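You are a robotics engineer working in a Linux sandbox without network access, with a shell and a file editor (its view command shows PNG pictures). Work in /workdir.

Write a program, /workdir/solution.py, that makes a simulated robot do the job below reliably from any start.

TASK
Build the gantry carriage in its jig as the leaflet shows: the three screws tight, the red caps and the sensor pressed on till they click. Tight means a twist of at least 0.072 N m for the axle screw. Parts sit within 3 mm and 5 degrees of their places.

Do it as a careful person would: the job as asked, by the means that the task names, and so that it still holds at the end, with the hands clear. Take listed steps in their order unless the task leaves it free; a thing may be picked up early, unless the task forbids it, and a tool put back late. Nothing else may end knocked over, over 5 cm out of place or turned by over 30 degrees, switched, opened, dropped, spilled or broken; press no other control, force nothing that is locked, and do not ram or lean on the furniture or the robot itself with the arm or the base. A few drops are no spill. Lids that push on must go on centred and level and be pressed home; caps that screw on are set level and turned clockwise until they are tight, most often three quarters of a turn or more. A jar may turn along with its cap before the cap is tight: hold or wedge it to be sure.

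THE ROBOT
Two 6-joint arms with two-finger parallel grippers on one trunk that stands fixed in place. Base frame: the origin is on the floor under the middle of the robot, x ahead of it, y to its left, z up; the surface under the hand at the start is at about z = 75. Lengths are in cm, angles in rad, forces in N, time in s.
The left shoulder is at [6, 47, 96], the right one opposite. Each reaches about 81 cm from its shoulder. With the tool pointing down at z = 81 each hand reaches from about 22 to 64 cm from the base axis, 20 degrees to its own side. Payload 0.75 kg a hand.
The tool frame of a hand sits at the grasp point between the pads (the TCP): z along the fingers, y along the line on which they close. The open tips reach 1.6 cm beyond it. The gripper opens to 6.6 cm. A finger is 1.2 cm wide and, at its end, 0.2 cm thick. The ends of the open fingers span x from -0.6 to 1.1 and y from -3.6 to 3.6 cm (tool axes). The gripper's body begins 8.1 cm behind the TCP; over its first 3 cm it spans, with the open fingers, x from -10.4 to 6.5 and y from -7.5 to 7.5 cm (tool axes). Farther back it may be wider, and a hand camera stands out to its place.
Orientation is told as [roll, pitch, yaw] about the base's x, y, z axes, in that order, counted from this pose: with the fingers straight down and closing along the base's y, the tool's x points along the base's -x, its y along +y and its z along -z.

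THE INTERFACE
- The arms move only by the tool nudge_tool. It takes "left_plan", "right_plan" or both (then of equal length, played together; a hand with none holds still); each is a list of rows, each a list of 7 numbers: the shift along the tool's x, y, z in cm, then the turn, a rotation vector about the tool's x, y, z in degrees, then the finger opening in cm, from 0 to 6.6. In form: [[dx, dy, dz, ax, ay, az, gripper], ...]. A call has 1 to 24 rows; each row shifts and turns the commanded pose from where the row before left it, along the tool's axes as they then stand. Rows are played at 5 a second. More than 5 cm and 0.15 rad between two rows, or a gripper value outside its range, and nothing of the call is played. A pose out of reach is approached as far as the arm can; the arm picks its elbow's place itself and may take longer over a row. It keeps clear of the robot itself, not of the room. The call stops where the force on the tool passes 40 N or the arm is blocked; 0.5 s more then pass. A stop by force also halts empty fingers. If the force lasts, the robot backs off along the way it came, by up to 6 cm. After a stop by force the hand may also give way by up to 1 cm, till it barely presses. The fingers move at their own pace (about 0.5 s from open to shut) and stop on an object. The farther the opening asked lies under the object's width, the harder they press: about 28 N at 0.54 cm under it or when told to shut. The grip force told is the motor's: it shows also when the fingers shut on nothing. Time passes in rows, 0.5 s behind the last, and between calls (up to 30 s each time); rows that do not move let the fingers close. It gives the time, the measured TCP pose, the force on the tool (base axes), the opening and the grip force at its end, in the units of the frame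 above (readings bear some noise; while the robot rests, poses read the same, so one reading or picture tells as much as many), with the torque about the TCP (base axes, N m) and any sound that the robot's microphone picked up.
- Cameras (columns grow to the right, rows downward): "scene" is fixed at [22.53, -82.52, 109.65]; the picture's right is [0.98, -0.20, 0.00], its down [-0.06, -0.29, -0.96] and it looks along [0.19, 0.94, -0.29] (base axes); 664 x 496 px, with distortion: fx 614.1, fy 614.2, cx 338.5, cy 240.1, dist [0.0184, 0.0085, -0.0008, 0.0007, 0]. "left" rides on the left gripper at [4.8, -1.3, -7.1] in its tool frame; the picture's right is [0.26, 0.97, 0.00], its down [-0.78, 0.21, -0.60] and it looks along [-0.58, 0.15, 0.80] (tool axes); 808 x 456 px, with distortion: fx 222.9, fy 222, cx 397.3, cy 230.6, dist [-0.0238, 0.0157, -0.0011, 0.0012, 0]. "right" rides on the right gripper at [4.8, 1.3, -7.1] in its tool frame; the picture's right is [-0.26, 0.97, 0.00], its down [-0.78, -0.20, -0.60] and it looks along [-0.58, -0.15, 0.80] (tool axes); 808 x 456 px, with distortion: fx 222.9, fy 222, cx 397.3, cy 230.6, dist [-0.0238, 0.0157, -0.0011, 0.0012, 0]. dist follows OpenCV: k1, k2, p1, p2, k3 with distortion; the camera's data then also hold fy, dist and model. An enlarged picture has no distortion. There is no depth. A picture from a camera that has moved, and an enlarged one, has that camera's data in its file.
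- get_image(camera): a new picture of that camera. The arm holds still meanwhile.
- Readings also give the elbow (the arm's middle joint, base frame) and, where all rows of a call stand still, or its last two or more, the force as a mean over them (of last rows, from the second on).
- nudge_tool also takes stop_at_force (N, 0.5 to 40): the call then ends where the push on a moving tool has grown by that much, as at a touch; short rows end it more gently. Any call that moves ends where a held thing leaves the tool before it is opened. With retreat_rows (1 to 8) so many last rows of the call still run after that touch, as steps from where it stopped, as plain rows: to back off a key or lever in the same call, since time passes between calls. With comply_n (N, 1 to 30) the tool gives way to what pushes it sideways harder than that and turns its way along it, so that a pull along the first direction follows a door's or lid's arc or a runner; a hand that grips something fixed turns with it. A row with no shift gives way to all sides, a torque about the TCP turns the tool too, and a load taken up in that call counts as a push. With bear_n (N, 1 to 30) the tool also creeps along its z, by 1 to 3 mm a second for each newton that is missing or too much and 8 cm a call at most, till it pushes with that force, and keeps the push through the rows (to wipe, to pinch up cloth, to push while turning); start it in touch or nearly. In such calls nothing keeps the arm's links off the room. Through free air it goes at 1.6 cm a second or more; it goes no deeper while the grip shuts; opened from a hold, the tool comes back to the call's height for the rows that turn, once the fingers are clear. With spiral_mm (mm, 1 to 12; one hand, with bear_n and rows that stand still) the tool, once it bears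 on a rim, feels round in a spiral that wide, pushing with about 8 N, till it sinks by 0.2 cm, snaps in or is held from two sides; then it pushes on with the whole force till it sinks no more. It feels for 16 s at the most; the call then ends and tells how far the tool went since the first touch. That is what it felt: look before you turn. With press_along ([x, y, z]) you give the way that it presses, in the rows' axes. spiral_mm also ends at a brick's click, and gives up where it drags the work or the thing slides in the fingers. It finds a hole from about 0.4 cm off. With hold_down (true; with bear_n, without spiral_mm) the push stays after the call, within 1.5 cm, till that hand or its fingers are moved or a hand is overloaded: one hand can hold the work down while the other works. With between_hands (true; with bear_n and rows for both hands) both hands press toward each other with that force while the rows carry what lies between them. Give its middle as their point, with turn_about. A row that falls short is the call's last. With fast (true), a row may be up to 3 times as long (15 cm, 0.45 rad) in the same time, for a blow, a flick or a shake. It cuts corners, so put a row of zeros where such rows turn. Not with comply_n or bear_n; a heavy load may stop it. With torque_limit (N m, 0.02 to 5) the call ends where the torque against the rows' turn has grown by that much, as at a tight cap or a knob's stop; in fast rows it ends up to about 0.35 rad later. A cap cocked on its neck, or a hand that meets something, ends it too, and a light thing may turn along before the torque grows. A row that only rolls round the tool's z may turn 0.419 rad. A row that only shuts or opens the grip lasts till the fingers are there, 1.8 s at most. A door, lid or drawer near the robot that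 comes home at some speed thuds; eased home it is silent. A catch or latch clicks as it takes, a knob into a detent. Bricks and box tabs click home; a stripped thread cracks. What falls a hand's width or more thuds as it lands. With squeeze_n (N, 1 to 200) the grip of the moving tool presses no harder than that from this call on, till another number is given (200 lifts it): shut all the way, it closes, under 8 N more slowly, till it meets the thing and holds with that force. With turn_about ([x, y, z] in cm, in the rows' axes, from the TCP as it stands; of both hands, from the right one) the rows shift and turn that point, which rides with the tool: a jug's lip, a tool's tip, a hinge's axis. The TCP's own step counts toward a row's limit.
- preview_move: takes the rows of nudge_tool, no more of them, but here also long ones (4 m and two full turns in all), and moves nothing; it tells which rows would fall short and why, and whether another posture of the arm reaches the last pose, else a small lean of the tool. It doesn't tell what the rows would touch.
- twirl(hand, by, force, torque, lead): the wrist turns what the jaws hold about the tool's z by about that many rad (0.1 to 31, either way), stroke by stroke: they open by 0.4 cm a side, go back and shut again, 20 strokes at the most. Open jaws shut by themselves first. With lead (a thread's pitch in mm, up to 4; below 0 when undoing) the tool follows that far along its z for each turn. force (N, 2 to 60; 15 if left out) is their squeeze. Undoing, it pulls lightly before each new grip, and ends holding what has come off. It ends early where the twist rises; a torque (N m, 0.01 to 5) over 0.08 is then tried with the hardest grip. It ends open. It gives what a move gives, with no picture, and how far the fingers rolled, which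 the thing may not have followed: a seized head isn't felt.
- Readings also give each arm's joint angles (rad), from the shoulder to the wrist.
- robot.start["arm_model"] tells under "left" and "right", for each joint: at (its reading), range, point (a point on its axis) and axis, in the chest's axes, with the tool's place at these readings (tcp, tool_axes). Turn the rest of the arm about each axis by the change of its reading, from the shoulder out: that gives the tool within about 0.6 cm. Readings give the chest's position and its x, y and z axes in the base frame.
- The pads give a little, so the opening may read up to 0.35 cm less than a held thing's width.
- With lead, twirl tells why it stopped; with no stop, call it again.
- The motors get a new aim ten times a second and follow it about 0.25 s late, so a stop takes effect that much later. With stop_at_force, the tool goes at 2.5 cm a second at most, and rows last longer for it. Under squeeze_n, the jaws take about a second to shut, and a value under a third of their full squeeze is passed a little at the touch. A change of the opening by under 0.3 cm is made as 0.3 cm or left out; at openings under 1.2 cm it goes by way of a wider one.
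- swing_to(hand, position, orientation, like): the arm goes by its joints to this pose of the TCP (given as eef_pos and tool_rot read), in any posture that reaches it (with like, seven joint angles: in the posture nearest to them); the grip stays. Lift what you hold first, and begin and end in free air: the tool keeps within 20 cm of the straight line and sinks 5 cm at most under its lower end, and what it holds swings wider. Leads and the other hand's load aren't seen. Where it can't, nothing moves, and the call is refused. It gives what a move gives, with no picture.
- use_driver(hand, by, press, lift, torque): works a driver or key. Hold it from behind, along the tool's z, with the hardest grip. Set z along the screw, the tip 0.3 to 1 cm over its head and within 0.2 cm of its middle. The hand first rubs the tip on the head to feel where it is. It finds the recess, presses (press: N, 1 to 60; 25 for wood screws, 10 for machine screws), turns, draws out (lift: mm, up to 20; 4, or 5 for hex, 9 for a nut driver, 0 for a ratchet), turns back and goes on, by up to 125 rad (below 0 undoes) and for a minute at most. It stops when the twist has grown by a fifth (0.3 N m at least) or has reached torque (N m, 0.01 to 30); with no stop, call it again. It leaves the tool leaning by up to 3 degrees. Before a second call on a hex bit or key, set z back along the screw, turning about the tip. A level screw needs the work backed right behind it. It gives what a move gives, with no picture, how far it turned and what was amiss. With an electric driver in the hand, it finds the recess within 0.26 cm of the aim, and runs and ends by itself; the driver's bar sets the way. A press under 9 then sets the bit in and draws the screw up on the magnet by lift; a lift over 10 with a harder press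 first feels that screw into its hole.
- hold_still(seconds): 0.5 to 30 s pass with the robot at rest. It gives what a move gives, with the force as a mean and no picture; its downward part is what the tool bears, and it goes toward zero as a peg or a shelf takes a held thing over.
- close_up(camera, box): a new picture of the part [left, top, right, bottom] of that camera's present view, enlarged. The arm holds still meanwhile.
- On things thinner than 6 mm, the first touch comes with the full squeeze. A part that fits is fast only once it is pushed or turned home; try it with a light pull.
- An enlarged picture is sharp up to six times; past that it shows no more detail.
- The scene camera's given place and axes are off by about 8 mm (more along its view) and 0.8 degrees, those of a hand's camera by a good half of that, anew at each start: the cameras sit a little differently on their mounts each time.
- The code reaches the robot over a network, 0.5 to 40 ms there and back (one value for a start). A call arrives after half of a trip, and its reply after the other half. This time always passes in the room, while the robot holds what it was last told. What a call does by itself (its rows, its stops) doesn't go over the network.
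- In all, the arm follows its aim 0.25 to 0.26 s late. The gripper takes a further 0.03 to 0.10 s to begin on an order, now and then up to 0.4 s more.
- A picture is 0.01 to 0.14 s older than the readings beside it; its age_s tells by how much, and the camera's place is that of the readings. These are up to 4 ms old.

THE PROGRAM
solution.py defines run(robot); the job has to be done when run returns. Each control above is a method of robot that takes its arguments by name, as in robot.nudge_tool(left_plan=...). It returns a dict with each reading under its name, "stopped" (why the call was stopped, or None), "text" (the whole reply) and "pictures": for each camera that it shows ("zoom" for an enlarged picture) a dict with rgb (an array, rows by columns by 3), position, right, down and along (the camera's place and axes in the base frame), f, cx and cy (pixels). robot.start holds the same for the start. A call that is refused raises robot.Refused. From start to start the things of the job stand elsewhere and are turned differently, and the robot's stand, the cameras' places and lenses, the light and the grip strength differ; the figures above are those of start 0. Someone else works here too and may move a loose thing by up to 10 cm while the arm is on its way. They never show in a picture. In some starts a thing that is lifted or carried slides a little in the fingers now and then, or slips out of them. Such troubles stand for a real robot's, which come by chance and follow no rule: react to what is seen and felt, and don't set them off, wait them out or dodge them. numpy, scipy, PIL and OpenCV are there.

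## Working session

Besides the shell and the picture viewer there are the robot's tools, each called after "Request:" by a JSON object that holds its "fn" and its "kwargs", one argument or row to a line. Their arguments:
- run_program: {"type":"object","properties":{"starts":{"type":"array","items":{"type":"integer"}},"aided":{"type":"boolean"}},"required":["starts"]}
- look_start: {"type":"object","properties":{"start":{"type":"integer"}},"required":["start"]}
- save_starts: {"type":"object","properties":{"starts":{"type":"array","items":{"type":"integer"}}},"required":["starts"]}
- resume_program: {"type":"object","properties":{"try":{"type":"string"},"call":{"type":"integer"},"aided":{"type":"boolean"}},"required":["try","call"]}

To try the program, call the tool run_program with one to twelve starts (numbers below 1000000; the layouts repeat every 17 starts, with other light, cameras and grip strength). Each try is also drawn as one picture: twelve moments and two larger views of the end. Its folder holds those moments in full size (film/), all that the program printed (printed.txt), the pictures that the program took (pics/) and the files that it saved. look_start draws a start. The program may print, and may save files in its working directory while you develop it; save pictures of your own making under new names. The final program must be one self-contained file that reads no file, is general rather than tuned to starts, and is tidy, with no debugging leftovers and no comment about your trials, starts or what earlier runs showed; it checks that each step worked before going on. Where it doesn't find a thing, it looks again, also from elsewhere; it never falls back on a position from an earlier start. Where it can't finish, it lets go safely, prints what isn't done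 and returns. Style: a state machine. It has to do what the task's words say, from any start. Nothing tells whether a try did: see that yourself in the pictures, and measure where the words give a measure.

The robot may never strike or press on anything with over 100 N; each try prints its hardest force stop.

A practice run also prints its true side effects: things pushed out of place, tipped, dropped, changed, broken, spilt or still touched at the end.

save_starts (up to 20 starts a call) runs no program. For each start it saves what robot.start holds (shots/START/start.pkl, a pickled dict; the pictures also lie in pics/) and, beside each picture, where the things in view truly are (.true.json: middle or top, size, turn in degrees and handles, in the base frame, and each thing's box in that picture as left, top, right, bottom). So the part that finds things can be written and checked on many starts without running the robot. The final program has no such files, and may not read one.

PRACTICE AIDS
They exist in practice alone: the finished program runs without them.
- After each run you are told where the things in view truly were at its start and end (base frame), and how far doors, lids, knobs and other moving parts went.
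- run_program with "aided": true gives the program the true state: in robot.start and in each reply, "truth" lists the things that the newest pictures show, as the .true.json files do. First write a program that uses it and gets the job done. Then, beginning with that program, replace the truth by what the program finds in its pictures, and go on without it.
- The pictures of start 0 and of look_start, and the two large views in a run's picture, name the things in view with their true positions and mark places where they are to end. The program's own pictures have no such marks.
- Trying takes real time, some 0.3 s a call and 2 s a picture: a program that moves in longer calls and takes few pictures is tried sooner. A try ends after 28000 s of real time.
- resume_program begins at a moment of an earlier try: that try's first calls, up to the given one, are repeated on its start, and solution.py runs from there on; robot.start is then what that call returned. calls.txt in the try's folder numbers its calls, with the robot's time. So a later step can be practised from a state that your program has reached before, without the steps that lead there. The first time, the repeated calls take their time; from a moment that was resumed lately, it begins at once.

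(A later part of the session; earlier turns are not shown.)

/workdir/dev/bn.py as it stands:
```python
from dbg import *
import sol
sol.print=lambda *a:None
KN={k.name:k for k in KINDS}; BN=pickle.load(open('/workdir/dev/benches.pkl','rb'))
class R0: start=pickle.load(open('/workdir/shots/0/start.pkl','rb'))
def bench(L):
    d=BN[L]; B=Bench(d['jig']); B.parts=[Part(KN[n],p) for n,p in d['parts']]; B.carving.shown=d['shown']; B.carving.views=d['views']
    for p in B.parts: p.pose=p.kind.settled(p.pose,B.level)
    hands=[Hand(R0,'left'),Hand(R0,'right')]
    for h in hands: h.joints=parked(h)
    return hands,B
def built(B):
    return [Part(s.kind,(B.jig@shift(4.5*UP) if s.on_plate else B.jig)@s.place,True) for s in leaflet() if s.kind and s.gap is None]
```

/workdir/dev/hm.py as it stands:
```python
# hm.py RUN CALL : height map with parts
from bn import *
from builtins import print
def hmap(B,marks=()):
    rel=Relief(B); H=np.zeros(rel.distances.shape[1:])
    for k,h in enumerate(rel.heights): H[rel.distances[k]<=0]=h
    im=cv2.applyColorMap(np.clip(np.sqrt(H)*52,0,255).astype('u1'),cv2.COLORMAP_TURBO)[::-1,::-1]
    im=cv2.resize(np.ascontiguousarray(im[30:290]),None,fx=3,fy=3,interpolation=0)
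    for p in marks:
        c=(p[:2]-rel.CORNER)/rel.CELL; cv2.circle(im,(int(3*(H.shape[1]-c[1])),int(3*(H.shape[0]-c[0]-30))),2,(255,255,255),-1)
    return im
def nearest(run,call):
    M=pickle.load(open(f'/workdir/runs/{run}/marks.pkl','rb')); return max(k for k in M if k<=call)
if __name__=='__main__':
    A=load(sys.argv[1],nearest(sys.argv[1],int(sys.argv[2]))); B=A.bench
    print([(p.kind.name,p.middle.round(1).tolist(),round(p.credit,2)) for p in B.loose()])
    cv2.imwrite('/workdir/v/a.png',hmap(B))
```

View /workdir/v/a.png

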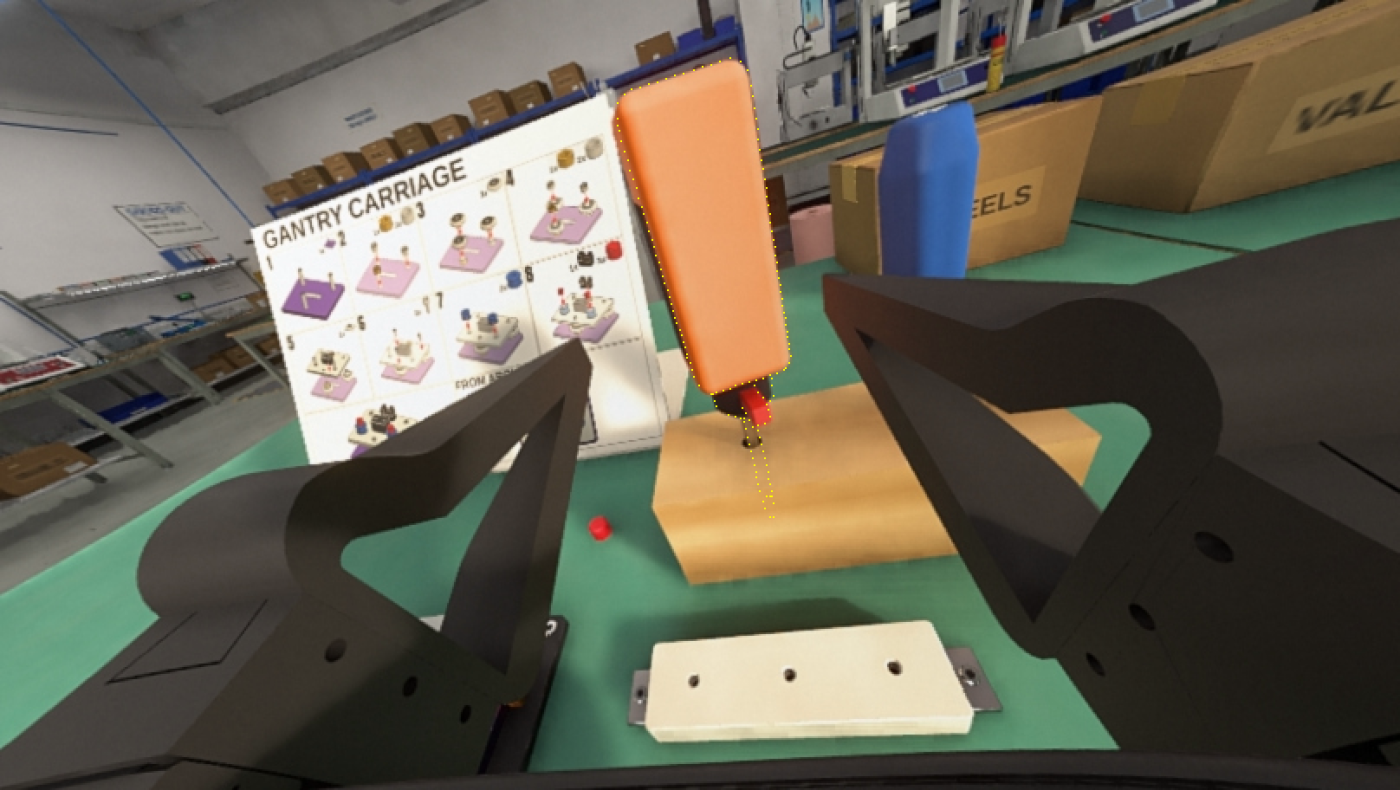

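```bash
cd /workdir/dev; for f in ../runs/06[013]_*/log.txt; do echo $f; awk '/^RETURN_DRIVER/{p=1} p&&/^(STEP_DONE|RECOVER)/{exit} p&&/step/' $f | tail -5 | cut -c1-110; done 2>/dev/null | grep -B1 step | grep -v "^--" | tail -75
```

```text
      step [ 0.23 -1.44 -0.37] [-0.11 -0.57 -0.34] None [-0.8 -0.7  0.1]
      step [-0.82  1.   -1.72] [ 0.04 -0.23  0.18] None [ 0.4 -1.4 -1.9]
      step [0.83 1.07 0.76] [-0.2  -0.36  0.08] 0 [ 0.9  1.8 -0.3]
      step [1.01 1.   1.97] [ 0.21 -0.46 -0.2 ] 0 [-2.3 -1.8 -0.8]
      step [-0.09 -0.19 -0.23] [-0.04  0.5   0.06] 0 [-2.4 -1.6  2.5]
../runs/061_start172/log.txt
      step [ 0.94 -1.93 -0.3 ] [-0.43  0.27 -0.95] None [-1.4 -0.5 -0.1]
      step [ 0.79 -0.46  1.33] [-0.01 -0.33 -0.75] None [-3.7 -2.3 -5.7]
      step [ 0.31  0.87 -0.63] [-0.25 -0.35 -0.22] 0 [-1.3 -0.8 -0.4]
      step [0.43 0.52 2.41] [ 0.01 -0.48 -0.26] 0 [-1.8 -2.6  0.5]
      step [-0.2   0.21 -0.7 ] [ 0.24  0.11 -0.01] 0 [-1.2 -1.9  1.4]
../runs/061_start173/log.txt
      step [-0.   -1.15 -2.92] [-0.26 -0.14 -0.12] None [0.1 2.2 0.2]
      step [ 0.25 -0.79 -1.5 ] [-0.17 -0.23 -0.12] None [-0.9 -1.8  0.2]
      step [ 0.6  -0.34  0.91] [ 0.29 -0.49 -0.16] 0 [-1.5 -2.1 -0.1]
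      step [-0.7  -1.45 -4.79] [ 0.23  0.24 -0.24] 0 [-5.1 -3.9  3.4]
      step [-1.58  0.15 -0.55] [-0.29 -0.07 -0.07] 0 [-2.  -4.3  2.4]
../runs/061_start175/log.txt
      step [ 1.14 -0.74  0.22] [ 0.22 -0.4  -0.31] None [ 2.   2.5 -5.4]
      step [ 0.82 -0.92 -0.1 ] [ 0.05 -0.32 -0.25] None [ 2.4  1.6 -4.9]
      step [ 0.28 -0.61 -0.25] [-0.29 -0.2   0.22] 0 [-0.1 -0.5  0.6]
      step [ 0.14 -0.3   0.16] [ 0.03 -0.31  0.21] 0 [-1.1 -1.5 -0.5]
      step [-0.03  0.05 -0.21] [-0.15  0.08  0.24] 0 [-3.4 -0.6  0. ]
../runs/061_start177/log.txt
      step [-0.16 -0.98 -0.81] [-0.16 -0.16 -0.4 ] None [-1.4 -1.  -3.5]
      step [-0.55 -0.62 -0.51] [-0.17 -0.18 -0.07] 0 [-1.2 -0.4 -0.7]
      step [-0.23 -0.13 -0.18] [ 0.11 -0.26 -0.14] 0 [-2.4 -2.4  0.2]
      step [-0.51 -0.39 -1.94] [-0.12  0.52 -0.23] 0 [-2.1 -0.6  0.1]
      step [-0.34  0.15 -0.36] [-0.2   0.13 -0.39] 0 [ 1.2  3.3 -5.7]
../runs/061_start178/log.txt
      step [-0.98  0.05 -0.09] [-0.21 -0.09 -0.11] None [ 1.4  0.  -3.9]
      step [-1.08 -0.9  -2.46] [-0.14 -0.1  -0.34] 0 [-0.5  0.9  0.2]
      step [-0.6  -0.52 -2.82] [-0.16 -0.33 -0.53] 0 [0.9 0.9 0.2]
      step [ 0.3  -0.66 -1.77] [-0.33  0.18 -0.59] 0 [-4.  -1.7  2.3]
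      step [0.72 0.26 0.11] [-0.03 -0.53 -0.74] 0 [-0.2  0.6 -6. ]
../runs/063_start180/log.txt
      step [-0.42 -1.13 -0.62] [-0.3   0.39 -0.47] 0 [-0.3  0.6  1.2]
      step [-0.66 -0.82 -0.32] [-0.19  0.39 -0.31] 0 [-0.3 -0.5  0.4]
      step [-3.05 -0.26 -4.48] [-0.05  1.24 -0.4 ] 0 [-3.7 -1.6  6.2]
      step [-3.71 -0.44 -7.43] [-0.37  1.4  -0.35] 0 [-5.9 -2.4  8.2]
      step [-5.63  0.24 -7.51] [-0.07  0.98 -0.23] 0 [ 0.5 -1.6  0.1]
../runs/063_start183/log.txt
      step [ 0.95 -1.34  1.86] [ 0.28 -0.27 -0.81] None [-0.5 -0.1  0.8]
      step [0.19 0.22 1.37] [ 0.13 -0.06 -0.24] None [ 1.5 -0.1 -4.4]
      step [ 0.58 -0.66  2.34] [-0.21 -0.31 -0.24] 0 [-3.5 -2.4 -0.1]
      step [-0.29 -0.46  0.38] [-0.18 -0.05 -0.18] 0 [-2.4 -1.6  0.8]
      step [-0.64  0.19  0.02] [ 0.18  0.03 -0.08] 0 [-3.9 -2.   1.5]
../runs/063_start185/log.txt
      step [0.21 0.68 0.06] [-0.06 -0.21  0.07] None [-0.6 -1.7 -3.7]
      step [-0.03 -1.38 -0.87] [-0.03 -0.25 -0.53] 0 [-2.1 -1.8  0.3]
      step [-0.41 -0.06 -0.7 ] [-0.   -0.23 -0.04] 0 [-0.3 -1.6 -0.3]
      step [-1.13 -0.09 -2.52] [ 0.07  0.54 -0.03] 0 [-0.1  0.3  0.4]
      step [-0.79 -0.06 -1.64] [ 0.08  0.55 -0.03] 0 [-0.8 -1.7  2.3]
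../runs/063_start186/log.txt
      step [ 0.81 -0.06 -0.09] [0.58 0.1  0.47] None [-0.6  0.1 -4.6]
      step [-1.19 -1.71 -2.76] [0.07 0.03 0.06] 0 [-1.4  0.1  0.2]
      step [ 0.14 -0.07 -0.26] [-0.04  0.11  0.03] 0 [1.  1.5 0.1]
      step [-0.81 -0.59 -3.21] [-0.59  0.39 -0.11] 0 [-0.9 -0.4  0.8]
      step [-0.58 -0.59 -2.46] [-0.54  0.44 -0.33] 0 [-0.8 -0.2  1.3]
../runs/063_start189/log.txt
      step [-0.96  0.19 -0.83] [-0.16  0.34 -0.03] None [ 0.6 -0.1 -3.8]
      step [-0.86 -1.22 -4.23] [-0.11  0.2  -0.31] 0 [-1.5 -0.5 -0.6]
      step [-0.51 -1.01 -2.42] [ 0.06 -0.07 -0.41] 0 [-3.2 -1.9  0.9]
      step [-1.99 -0.47 -3.24] [-0.08  0.41 -0.16] 0 [-1.2 -0.3  1. ]
      step [-0.92 -0.71 -2.24] [-0.2  -0.   -0.17] 0 [-1.5 -2.5  0.3]
../runs/063_start193/log.txt
      step [ 0.91 -0.71 -1.21] [-0.17 -0.15  0.06] None [-1.5  0.2 -0.2]
      step [-0.35 -0.22 -1.04] [-0.03  0.21  0.16] 0 [-1.4 -0.6  0.1]
      step [-0.62 -0.67 -1.35] [-0.06  0.29  0.17] 0 [-1.8 -1.9  0.7]
      step [-0.57 -0.5  -0.63] [-0.34  0.54 -0.4 ] 0 [-1.1 -0.2  0.9]
../runs/063_start203/log.txt
      step [-0.52 -0.62 -1.11] [0.1  0.15 0.11] None [-1.6 -1.7  0.1]
      step [-0.44 -1.06 -0.82] [-0.04  0.05  0.14] 0 [-2.3 -1.9  0.3]
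      step [-0.33 -0.61 -1.66] [0.1  0.05 0.18] 0 [-2.1 -1.8  0.8]
      step [-0.36  0.03 -0.06] [-0.18  0.03  0.03] 0 [-3.4 -4.3  0.6]
```

```bash
cd /workdir/dev; grep -v "step \[\|pic #\|identify" ../runs/063_start220/log.txt | cut -c1-200 | sed -n 8,260p
```

```text
    edges 0.82 [ 3.18  0.39 -1.67]
    located 0.82 [-1.51 -0.22 -1.67]
    edges 0.83 [ 3.09  0.67 -1.69]
    edges 0.82 [-0.16 -0.98  0.33]
    located 0.82 [-0.22 -0.05  0.33]
    edges 0.83 [ 3.94  0.68 -1.35]
PICK call 149 t 168.4 w 190 
    felt 0.06 [ 1.9  -1.8  -0.56]
    gripped 0.22 [-2.1  -0.46  2.97]
laying the parts ready: the axle screw was not gripped
RECOVER call 156 t 174.5 w 194 
NEXT_STEP call 161 t 178.2 w 198 
CLEAR call 161 t 178.2 w 198 
    move right axle screw RELAY rough 33.3 [62.39 -3.62 75.23] [37.64 -9.62 75.23] tilts [52, 52]
APPROACH call 161 t 178.2 w 208 
      way [[63.0, -3.0, 80.0], [62.0, -4.0, 80.0], [62.0, -4.0, 80.0]] 3.5
    edges 0.80 [ 3.68  1.64 -2.49]
    located 0.80 [ 5.75 -3.93 -2.49]
    edges 0.80 [ 3.7   1.54 -2.48]
NEXT_STEP call 165 t 186.6 w 216 
CLEAR call 165 t 186.6 w 216 
    move right axle screw RELAY rough 24.4 [62.96 -4.01 75.23] [37.33 -9.98 75.23] tilts [43, 43]
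APPROACH call 165 t 186.6 w 226 
      way [[62.0, -3.0, 81.0], [58.0, 1.0, 80.0], [63.0, -4.0, 80.0]] 3.5
    edges 0.91 [ 1.47  0.75 -1.07]
    located 0.91 [-1.07 -0.42 -1.07]
    edges 0.92 [ 1.34  1.01 -0.72]
    located 0.92 [ 0.93  0.2  -0.72]
PICK call 172 t 198.1 w 236 
    felt 0.14 [ 0.39  0.39 -1.42]
    gripped 0.26 [-2.69 -1.16  2.7 ]
laying the parts ready: the axle screw was not gripped
RECOVER call 180 t 205.2 w 242 
NEXT_STEP call 185 t 208.9 w 245 
CLEAR call 185 t 208.9 w 245 
    move right axle screw RELAY rough 27.4 [62.95 -4.03 75.23] [37.33 -9.98 75.23] tilts [52, 52]
APPROACH call 185 t 208.9 w 252 
      way [[63.0, -4.0, 80.0], [63.0, -3.0, 80.0], [63.0, -3.0, 80.0]] 3.5
    edges 0.88 [ 3.37  1.24 -1.89]
    located 0.88 [ 4.11  2.72 -1.89]
    edges 0.89 [ 3.04  1.31 -1.81]
    edges 0.90 [-2.35 -0.18  0.86]
    located 0.90 [-1.73 -1.08  0.86]
    edges 0.19 [ 1.69  0.01 -0.48]
PICK call 193 t 219.8 w 261 
      !! 195  ['right hand out of reach, approached as far as the arm can: row 1 (row 1: joint 2 at its end (1 is at the shoulder); short by 1.2 cm and 0.017 rad)']
laying the parts ready: the right arm was stopped: it fell short
RECOVER call 196 t 222.6 w 263 
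NEXT_STEP call 201 t 226.1 w 266 
CLEAR call 201 t 226.1 w 266 
    move right axle screw RELAY rough 24.0 [63.19 -3.87 75.23] [37.35 -9.94 75.23] tilts [45, 45]
APPROACH call 201 t 226.1 w 272 
      way [[64.0, -3.0, 80.0], [64.0, -3.0, 80.0], [64.0, -3.0, 80.0]] 3.5
    edges 0.88 [ 1.76  0.85 -1.13]
    located 0.88 [ 0.51  0.12 -1.13]
    edges 0.88 [ 1.76  0.88 -1.13]
    edges 0.90 [0.7  0.57 0.02]
    located 0.90 [ 0.37 -0.44  0.02]
PICK call 209 t 237.8 w 281 
    felt 0.89 [ 1.06 -1.91 -8.92]
      !! 215 stopped in row 3 (right hand): the force on the tool passed its limit  []
laying the parts ready: the right arm was stopped: stopped in row 3 (right hand): the force on the tool passed its limit at 49 N (the readings are from after the stop); the commanded pose is now the m
RECOVER call 216 t 244.2 w 286 
NEXT_STEP call 221 t 247.9 w 289 
CLEAR call 221 t 247.9 w 289 
    move right axle screw RELAY rough 32.9 [63.28 -3.9  75.23] [37.35 -9.95 75.23] tilts [45, 45]
APPROACH call 221 t 247.9 w 295 
      way [[63.0, -3.0, 80.0], [64.0, -3.0, 80.0], [64.0, -3.0, 80.0]] 3.5
    edges 0.87 [ 2.27  0.97 -1.27]
    located 0.87 [-0.58  0.22 -1.27]
    edges 0.88 [ 2.19  1.15 -1.25]
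    edges 0.90 [-0.03  0.19  0.43]
    located 0.90 [-0.15 -0.19  0.43]
PICK call 233 t 261.4 w 308 
    felt 1.17 [ -1.41  -0.93 -11.71]
      !! 239 stopped in row 3 (right hand): the force on the tool passed its limit  []
laying the parts ready: the right arm was stopped: stopped in row 3 (right hand): the force on the tool passed its limit at 53 N (the readings are from after the stop); the commanded pose is now the m
RECOVER call 240 t 267.4 w 312 
NEXT_STEP call 245 t 271.3 w 315 
CLEAR call 245 t 271.3 w 315 
SEARCH call 245 t 271.3 w 315 
      way [[29.0, 45.0, 103.0], [29.0, 45.0, 103.0], [29.0, 45.0, 103.0]] 3.5
      way [[58.0, 2.0, 99.0], [29.0, -45.0, 103.0], [29.0, -45.0, 103.0]] 3.5
parts [4, 2, 3, 1, 3, 2, 2, 1]
NEXT_STEP call 329 t 362.6 w 398 
CLEAR call 329 t 362.6 w 398 
    move right axle screw RELAY rough 23.3 [63.33 -3.8  75.23] [37.35 -9.95 75.23] tilts [49, 49]
APPROACH call 329 t 362.6 w 405 
      way [[29.0, -29.0, 103.0], [53.0, 8.0, 85.0], [64.0, -4.0, 80.0]] 3.5
    edges 0.84 [ 2.43  1.3  -1.28]
    located 0.84 [-1.17 -0.58 -1.28]
    edges 0.83 [ 2.63  1.27 -1.32]
    edges 0.94 [ 1.3   0.76 -0.22]
    located 0.94 [-0.38  0.23 -0.22]
PICK call 338 t 378.7 w 416 
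    felt 0.64 [-1.08  0.11 -6.39]
    gripped 0.0 [-2.33 -4.57 -1.69]
laying the parts ready: the axle screw was not gripped
RECOVER call 350 t 389.2 w 423 
NEXT_STEP call 355 t 392.9 w 426 
CLEAR call 355 t 392.9 w 426 
    move right axle screw RELAY rough 28.6 [63.17 -3.84 75.23] [37.35 -9.95 75.23] tilts [45, 45]
APPROACH call 355 t 392.9 w 433 
      way [[63.0, -4.0, 81.0], [64.0, -3.0, 80.0], [64.0, -3.0, 80.0]] 3.5
    edges 0.86 [ 1.91  0.94 -1.22]
    located 0.86 [ 0.39 -0.27 -1.22]
    edges 0.85 [ 1.95  1.   -1.23]
    edges 0.92 [ 0.73  0.69 -0.19]
    located 0.92 [ 0.26 -0.13 -0.19]
PICK call 365 t 405.6 w 443 
    felt 1.13 [ -0.89  -1.87 -11.26]
    gripped 0.0 [-0.48 -6.24 -7.54]
laying the parts ready: the axle screw was not gripped
RECOVER call 377 t 415.4 w 450 
NEXT_STEP call 382 t 419.1 w 453 
CLEAR call 382 t 419.1 w 453 
    move right axle screw RELAY rough 31.1 [63.24 -3.88 75.23] [37.35 -9.94 75.23] tilts [45, 45]
APPROACH call 382 t 419.1 w 460 
      way [[62.0, -3.0, 80.0], [64.0, -3.0, 80.0], [64.0, -3.0, 80.0]] 3.5
    edges 0.93 [ 3.66  1.67 -2.3 ]
    located 0.93 [ 0.87 -0.54 -2.3 ]
    edges 0.92 [-1.01 -0.24  0.8 ]
    located 0.92 [-1.08  0.44  0.8 ]
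PICK call 389 t 429.3 w 470 
    felt 1.15 [ -1.82  -1.36 -11.52]
      !! 394 stopped in row 2 (right hand): the force on the tool passed its limit  []
laying the parts ready: the right arm was stopped: stopped in row 2 (right hand): the force on the tool passed its limit at 48 N (the readings are from after the stop); the commanded pose is now the m
RECOVER call 395 t 434.7 w 474 
      !! 398 stopped in row 3 (right hand): the force on the tool passed its limit  []
laying the parts ready: the right arm was stopped: stopped in row 3 (right hand): the force on the tool passed its limit at 42 N (the readings are from after the stop); the commanded pose is now the m
RECOVER call 399 t 438.2 w 476 
NEXT_STEP call 404 t 441.9 w 480 
CLEAR call 404 t 441.9 w 480 
    move right axle screw RELAY rough 29.8 [63.22 -3.89 75.23] [37.35 -9.94 75.23] tilts [45, 45]
APPROACH call 404 t 441.9 w 487 
      way [[63.0, -3.0, 80.0], [64.0, -3.0, 80.0], [64.0, -3.0, 80.0]] 3.5
    edges 0.96 [ 3.29  1.28 -1.96]
    located 0.96 [ 0.85  0.34 -1.96]
    edges 0.92 [-0.2   0.09  0.38]
    located 0.92 [-0.88 -0.35  0.38]
PICK call 416 t 455.7 w 499 
    felt 1.18 [ -0.76  -1.2  -11.8 ]
    gripped 0.0 [ 0.49 -5.52 -6.45]
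laying the parts ready: the axle screw was not gripped
RECOVER call 429 t 466.6 w 506 
NEXT_STEP call 434 t 470.5 w 510 
CLEAR call 434 t 470.5 w 510 
SEARCH call 434 t 470.5 w 510 
      way [[29.0, 45.0, 103.0], [29.0, 45.0, 103.0], [29.0, 45.0, 103.0]] 3.5
      way [[51.0, 8.0, 84.0], [29.0, -38.0, 103.0], [29.0, -45.0, 103.0]] 3.5
parts [4, 2, 3, 1, 3, 2, 2, 1]
NEXT_STEP call 525 t 565.6 w 606 
CLEAR call 525 t 565.6 w 606 
    move right axle screw RELAY rough 29.4 [63.22 -3.78 75.23] [37.34 -9.96 75.23] tilts [49, 49]
APPROACH call 525 t 565.6 w 613 
      way [[29.0, -29.0, 103.0], [52.0, 8.0, 85.0], [64.0, -3.0, 80.0]] 3.5
    edges 0.86 [ 3.02  1.69 -1.59]
    located 0.86 [-0.32 -1.06 -1.59]
    edges 0.85 [ 3.11  1.54 -1.59]
    edges 0.92 [0.43 0.26 0.23]
    located 0.92 [0.05 0.   0.23]
PICK call 534 t 582.4 w 625 
    felt 0.61 [ 0.01 -1.36 -6.12]
    gripped 0.0 [-2.15 -4.47 -1.43]
laying the parts ready: the axle screw was not gripped
RECOVER call 546 t 592.9 w 633 
NEXT_STEP call 551 t 596.6 w 636 
CLEAR call 551 t 596.6 w 636 
    move right axle screw RELAY rough 25.9 [63.19 -3.89 75.23] [37.62 -9.64 75.23] tilts [45, 45]
APPROACH call 551 t 596.6 w 643 
laying the parts ready: the right hand cannot get there
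RECOVER call 551 t 596.6 w 643 
NEXT_STEP call 556 t 605.9 w 649 
CLEAR call 556 t 605.9 w 649 
    move right axle screw RELAY rough 28.4 [63.19 -3.89 75.23] [37.62 -9.64 75.23] tilts [45, 45]
APPROACH call 556 t 605.9 w 656 
laying the parts ready: the right hand cannot get there
RECOVER call 556 t 605.9 w 656 
NEXT_STEP call 561 t 615.4 w 662 
CLEAR call 561 t 615.4 w 662 
STEP_DONE call 561 t 615.4 w 662 
NEXT_STEP call 561 t 615.4 w 662 
PLAN call 561 t 615.4 w 662 lower round spacer on the rear left post
    move left round spacer FIT  1.5 [47.55 34.22 75.01] [48.4  10.11 76.41] tilts [20, 20]
APPROACH call 561 t 615.4 w 662 
lower round spacer on the rear left post: the right hand has no free way
RECOVER call 561 t 615.4 w 662 
NEXT_STEP call 566 t 619.9 w 666 
PLAN call 566 t 619.9 w 666 lower round spacer on the rear left post
    move left round spacer FIT  1.5 [41.89 31.87 75.01] [48.4  10.11 76.41] tilts [20, 20]
APPROACH call 566 t 619.9 w 667 
lower round spacer on the rear left post: the right hand has no free way
RECOVER call 566 t 619.9 w 667 
NEXT_STEP call 571 t 624.6 w 671 
PLAN call 571 t 624.6 w 671 lower round spacer on the rear left post
    move left round spacer FIT  1.5 [30.76 35.94 75.01] [48.4  10.11 76.41] tilts [20, 20]
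APPROACH call 571 t 624.6 w 672 
lower round spacer on the rear left post: the right hand has no free way
RECOVER call 571 t 624.6 w 672 
NEXT_STEP call 576 t 629.2 w 676 
PLAN call 576 t 629.2 w 676 lower round spacer on the rear left post
    move left round spacer FIT  1.6 [30.76 35.94 75.01] [48.4  10.11 76.41] tilts [20, 20]
APPROACH call 576 t 629.2 w 676 
lower round spacer on the rear left post: the right hand has no free way
RECOVER call 576 t 629.2 w 676 
NEXT_STEP call 581 t 633.9 w 680 
PLAN call 581 t 633.9 w 680 lower round spacer on the rear left post
    move left round spacer FIT  1.6 [30.76 35.94 75.01] [48.4  10.11 76.41] tilts [20, 20]
APPROACH call 581 t 633.9 w 680 
lower round spacer on the rear left post: the right hand has no free way
RECOVER call 581 t 633.9 w 681 
NEXT_STEP call 586 t 638.7 w 684 
PLAN call 586 t 638.7 w 684 lower round spacer on the rear left post
    move left round spacer FIT  1.6 [41.89 31.87 75.01] [48.4  10.11 76.41] tilts [20, 20]
APPROACH call 586 t 638.7 w 685 
lower round spacer on the rear left post: the right hand has no free way
RECOVER call 586 t 638.7 w 685 
NEXT_STEP call 591 t 643.6 w 689 
PLAN call 591 t 643.6 w 689 lower round spacer on the rear left post
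    move left round spacer FIT  1.6 [47.55 34.22 75.01] [48.4  10.11 76.41] tilts [20, 20]
APPROACH call 591 t 643.6 w 690 
lower round spacer on the rear left post: the right hand has no free way
RECOVER call 591 t 643.6 w 690 
      !! 594  ['left hand out of reach, approached as far as the arm can: row 5 (row 5: joint 5 at its end (1 is at the shoulder); short by 0.6 cm and 0.0 rad)']
lower round spacer on the rear left post: it found no way there; nothing moved
RECOVER call 595 t 647.3 w 692 
      !! 598  ['left hand out of reach, approached as far as the arm can: row 2 (row 2: joint 5 at its end (1 is at the shoulder); short by 0.8 cm and 0.0 rad)']
lower round spacer on the rear left post: it found no way there; nothing moved
RECOVER call 599 t 649.7 w 694 
      !! 602  ['left hand out of reach, approached as far as the arm can: row 2 (row 2: joint 5 at its end (1 is at the shoulder); short by 0.8 cm and 0.0 rad)']
lower round spacer on the rear left post: it found no way there; nothing moved
RECOVER call 603 t 652.1 w 695 
      !! 606  ['left hand out of reach, approached as far as the arm can: row 2 (row 2: joint 5 at its end (1 is at the shoulder); short by 0.8 cm and 0.0 rad)']
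lower round spacer on the rear left post: it found no way there; nothing moved
RECOVER call 607 t 654.5 w 696 
      !! 610  ['left hand out of reach, approached as far as the arm can: row 2 (row 2: joint 5 at its end (1 is at the shoulder); short by 0.7 cm and 0.0 rad)']
lower round spacer on the rear left post: it found no way there; nothing moved
RECOVER call 611 t 656.9 w 698 
      !! 614  ['left hand out of reach, approached as far as the arm can: row 2 (row 2: joint 5 at its end (1 is at the shoulder); short by 0.8 cm and 0.0 rad)']
lower round spacer on the rear left post: it found no way there; nothing moved
RECOVER call 615 t 659.3 w 700 
      !! 618  ['left hand out of reach, approached as far as the arm can: row 2 (row 2: joint 5 at its end (1 is at the shoulder); short by 0.8 cm and 0.0 rad)']
lower round spacer on the rear left post: it found no way there; nothing moved
RECOVER call 619 t 661.7 w 701 
      !! 622  ['left hand out of reach, approached as far as the arm can: row 2 (row 2: joint 5 at its end (1 is at the shoulder); short by 0.8 cm and 0.0 rad)']
lower round spacer on the rear left post: it found no way there; nothing moved
RECOVER call 623 t 664.1 w 703 
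      !! 626  ['left hand out of reach, approached as far as the arm can: row 2 (row 2: joint 5 at its end (1 is at the shoulder); short by 0.8 cm and 0.0 rad)']
lower round spacer on the rear left post: it found no way there; nothing moved
RECOVER call 627 t 666.5 w 704 
      !! 630  ['left hand out of reach, approached as far as the arm can: row 2 (row 2: joint 5 at its end (1 is at the shoulder); short by 0.8 cm and 0.0 rad)']
lower round spacer on the rear left post: it found no way there; nothing moved
RECOVER call 631 t 669.0 w 705 
```

```bash
cd /workdir/dev; python3 hm.py 063_start220 150; cp ../v/a.png ../v/b.png; ls ../runs/063_start220 ../runs/063_start220/film | head -40; cat t65.py
```

```text
[('idler cap', [41.8, -26.7, 75.6], np.float32(0.96)), ('idler cap', [43.6, -5.5, 75.6], np.float32(0.94)), ('axle screw', [30.3, -10.5, 75.4], np.float64(0.94)), ('guide wheel', [47.0, 18.6, 75.6], np.float32(0.94)), ('guide wheel', [57.9, 4.6, 75.6], np.float32(0.94)), ('axle screw', [63.2, -3.6, 75.4], np.float64(0.93)), ('axle screw', [32.2, -18.2, 75.4], np.float64(0.93)), ('tool plate', [30.9, 24.8, 76.6], np.float32(0.93)), ('guide wheel', [29.1, 13.8, 75.6], np.float32(0.92)), ('home sensor', [42.4, -15.8, 75.8], np.float32(0.92)), ('hexagon spacer', [53.6, 21.1, 75.5], np.float32(0.9)), ('round spacer', [47.6, 34.2, 75.5], np.float32(0.86)), ('hexagon spacer', [57.9, 24.0, 75.5], np.float32(0.84)), ('belt idler', [26.9, 3.1, 75.7], np.float32(0.84)), ('round spacer', [41.5, 31.9, 75.5], np.float32(0.84)), ('round spacer', [55.6, 32.8, 75.5], np.float32(0.8)), ('belt idler', [29.5, -31.1, 75.7], np.float32(0.77)), ('round spacer', [30.7, 36.4, 75.5], np.float32(0.7))]
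../runs/063_start220:
calls.txt
data.pkl
film
film.png
fr.pkl
img
log.txt
marks.pkl
pics
printed.txt
solution.py
wall.pkl

../runs/063_start220/film:
00_0s.png
01_25s.png
02_58s.png
03_81s.png
04_105s.png
05_151s.png
06_196s.png
07_279s.png
08_348s.png
09_449s.png
10_622s.png
11_680s.png
from bn import *
from builtins import print
A=load('053_start152',143); B=A.bench; hands=A.hands
s=min(B.loose(SCREW),key=lambda p:norm(p.middle[:2]-[62,-3.7])); s.failed_grasps=[]
def show(m,s,B):
    if np.isfinite(m.cost):
        T=m.source@m.grasp.pose; print('  ',m.purpose.name,m.hand.name,'%.1f'%m.cost,m.grasp.width,origin(m.target-m.source),'tilt %.0f roll %.0f askew %.0f'%(np.degrees(angle_between(T[:3,2],-UP)),np.degrees(np.arcsin(T[2,1])),np.degrees(np.arcsin(abs(T[:3,1]@s.pose[:3,2])))),np.degrees(m.hand.arm.solve(T)).round(),Relief(B,s).room(m.hand,m.hand.arm.solve(T)[None],gripper_cloud(m.hand,m.grasp.width+GAP,True)))
    else: print('   none')
if __name__=='__main__':
  for xy in ((63.1,-3.5),(62.8,-3.7),(62.36,-3.57),(62,-3.8),(61,-1.9),(62.6,-4.9)):
    s.pose=shift(np.r_[xy-s.middle[:2],0])@s.pose; print(xy); t=time.time()
    for f in (plan_clearing,plan_dragging): show(f(hands,Relief(B,s),s),s,B)
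    print('  %.0fs'%(time.time()-t))
```

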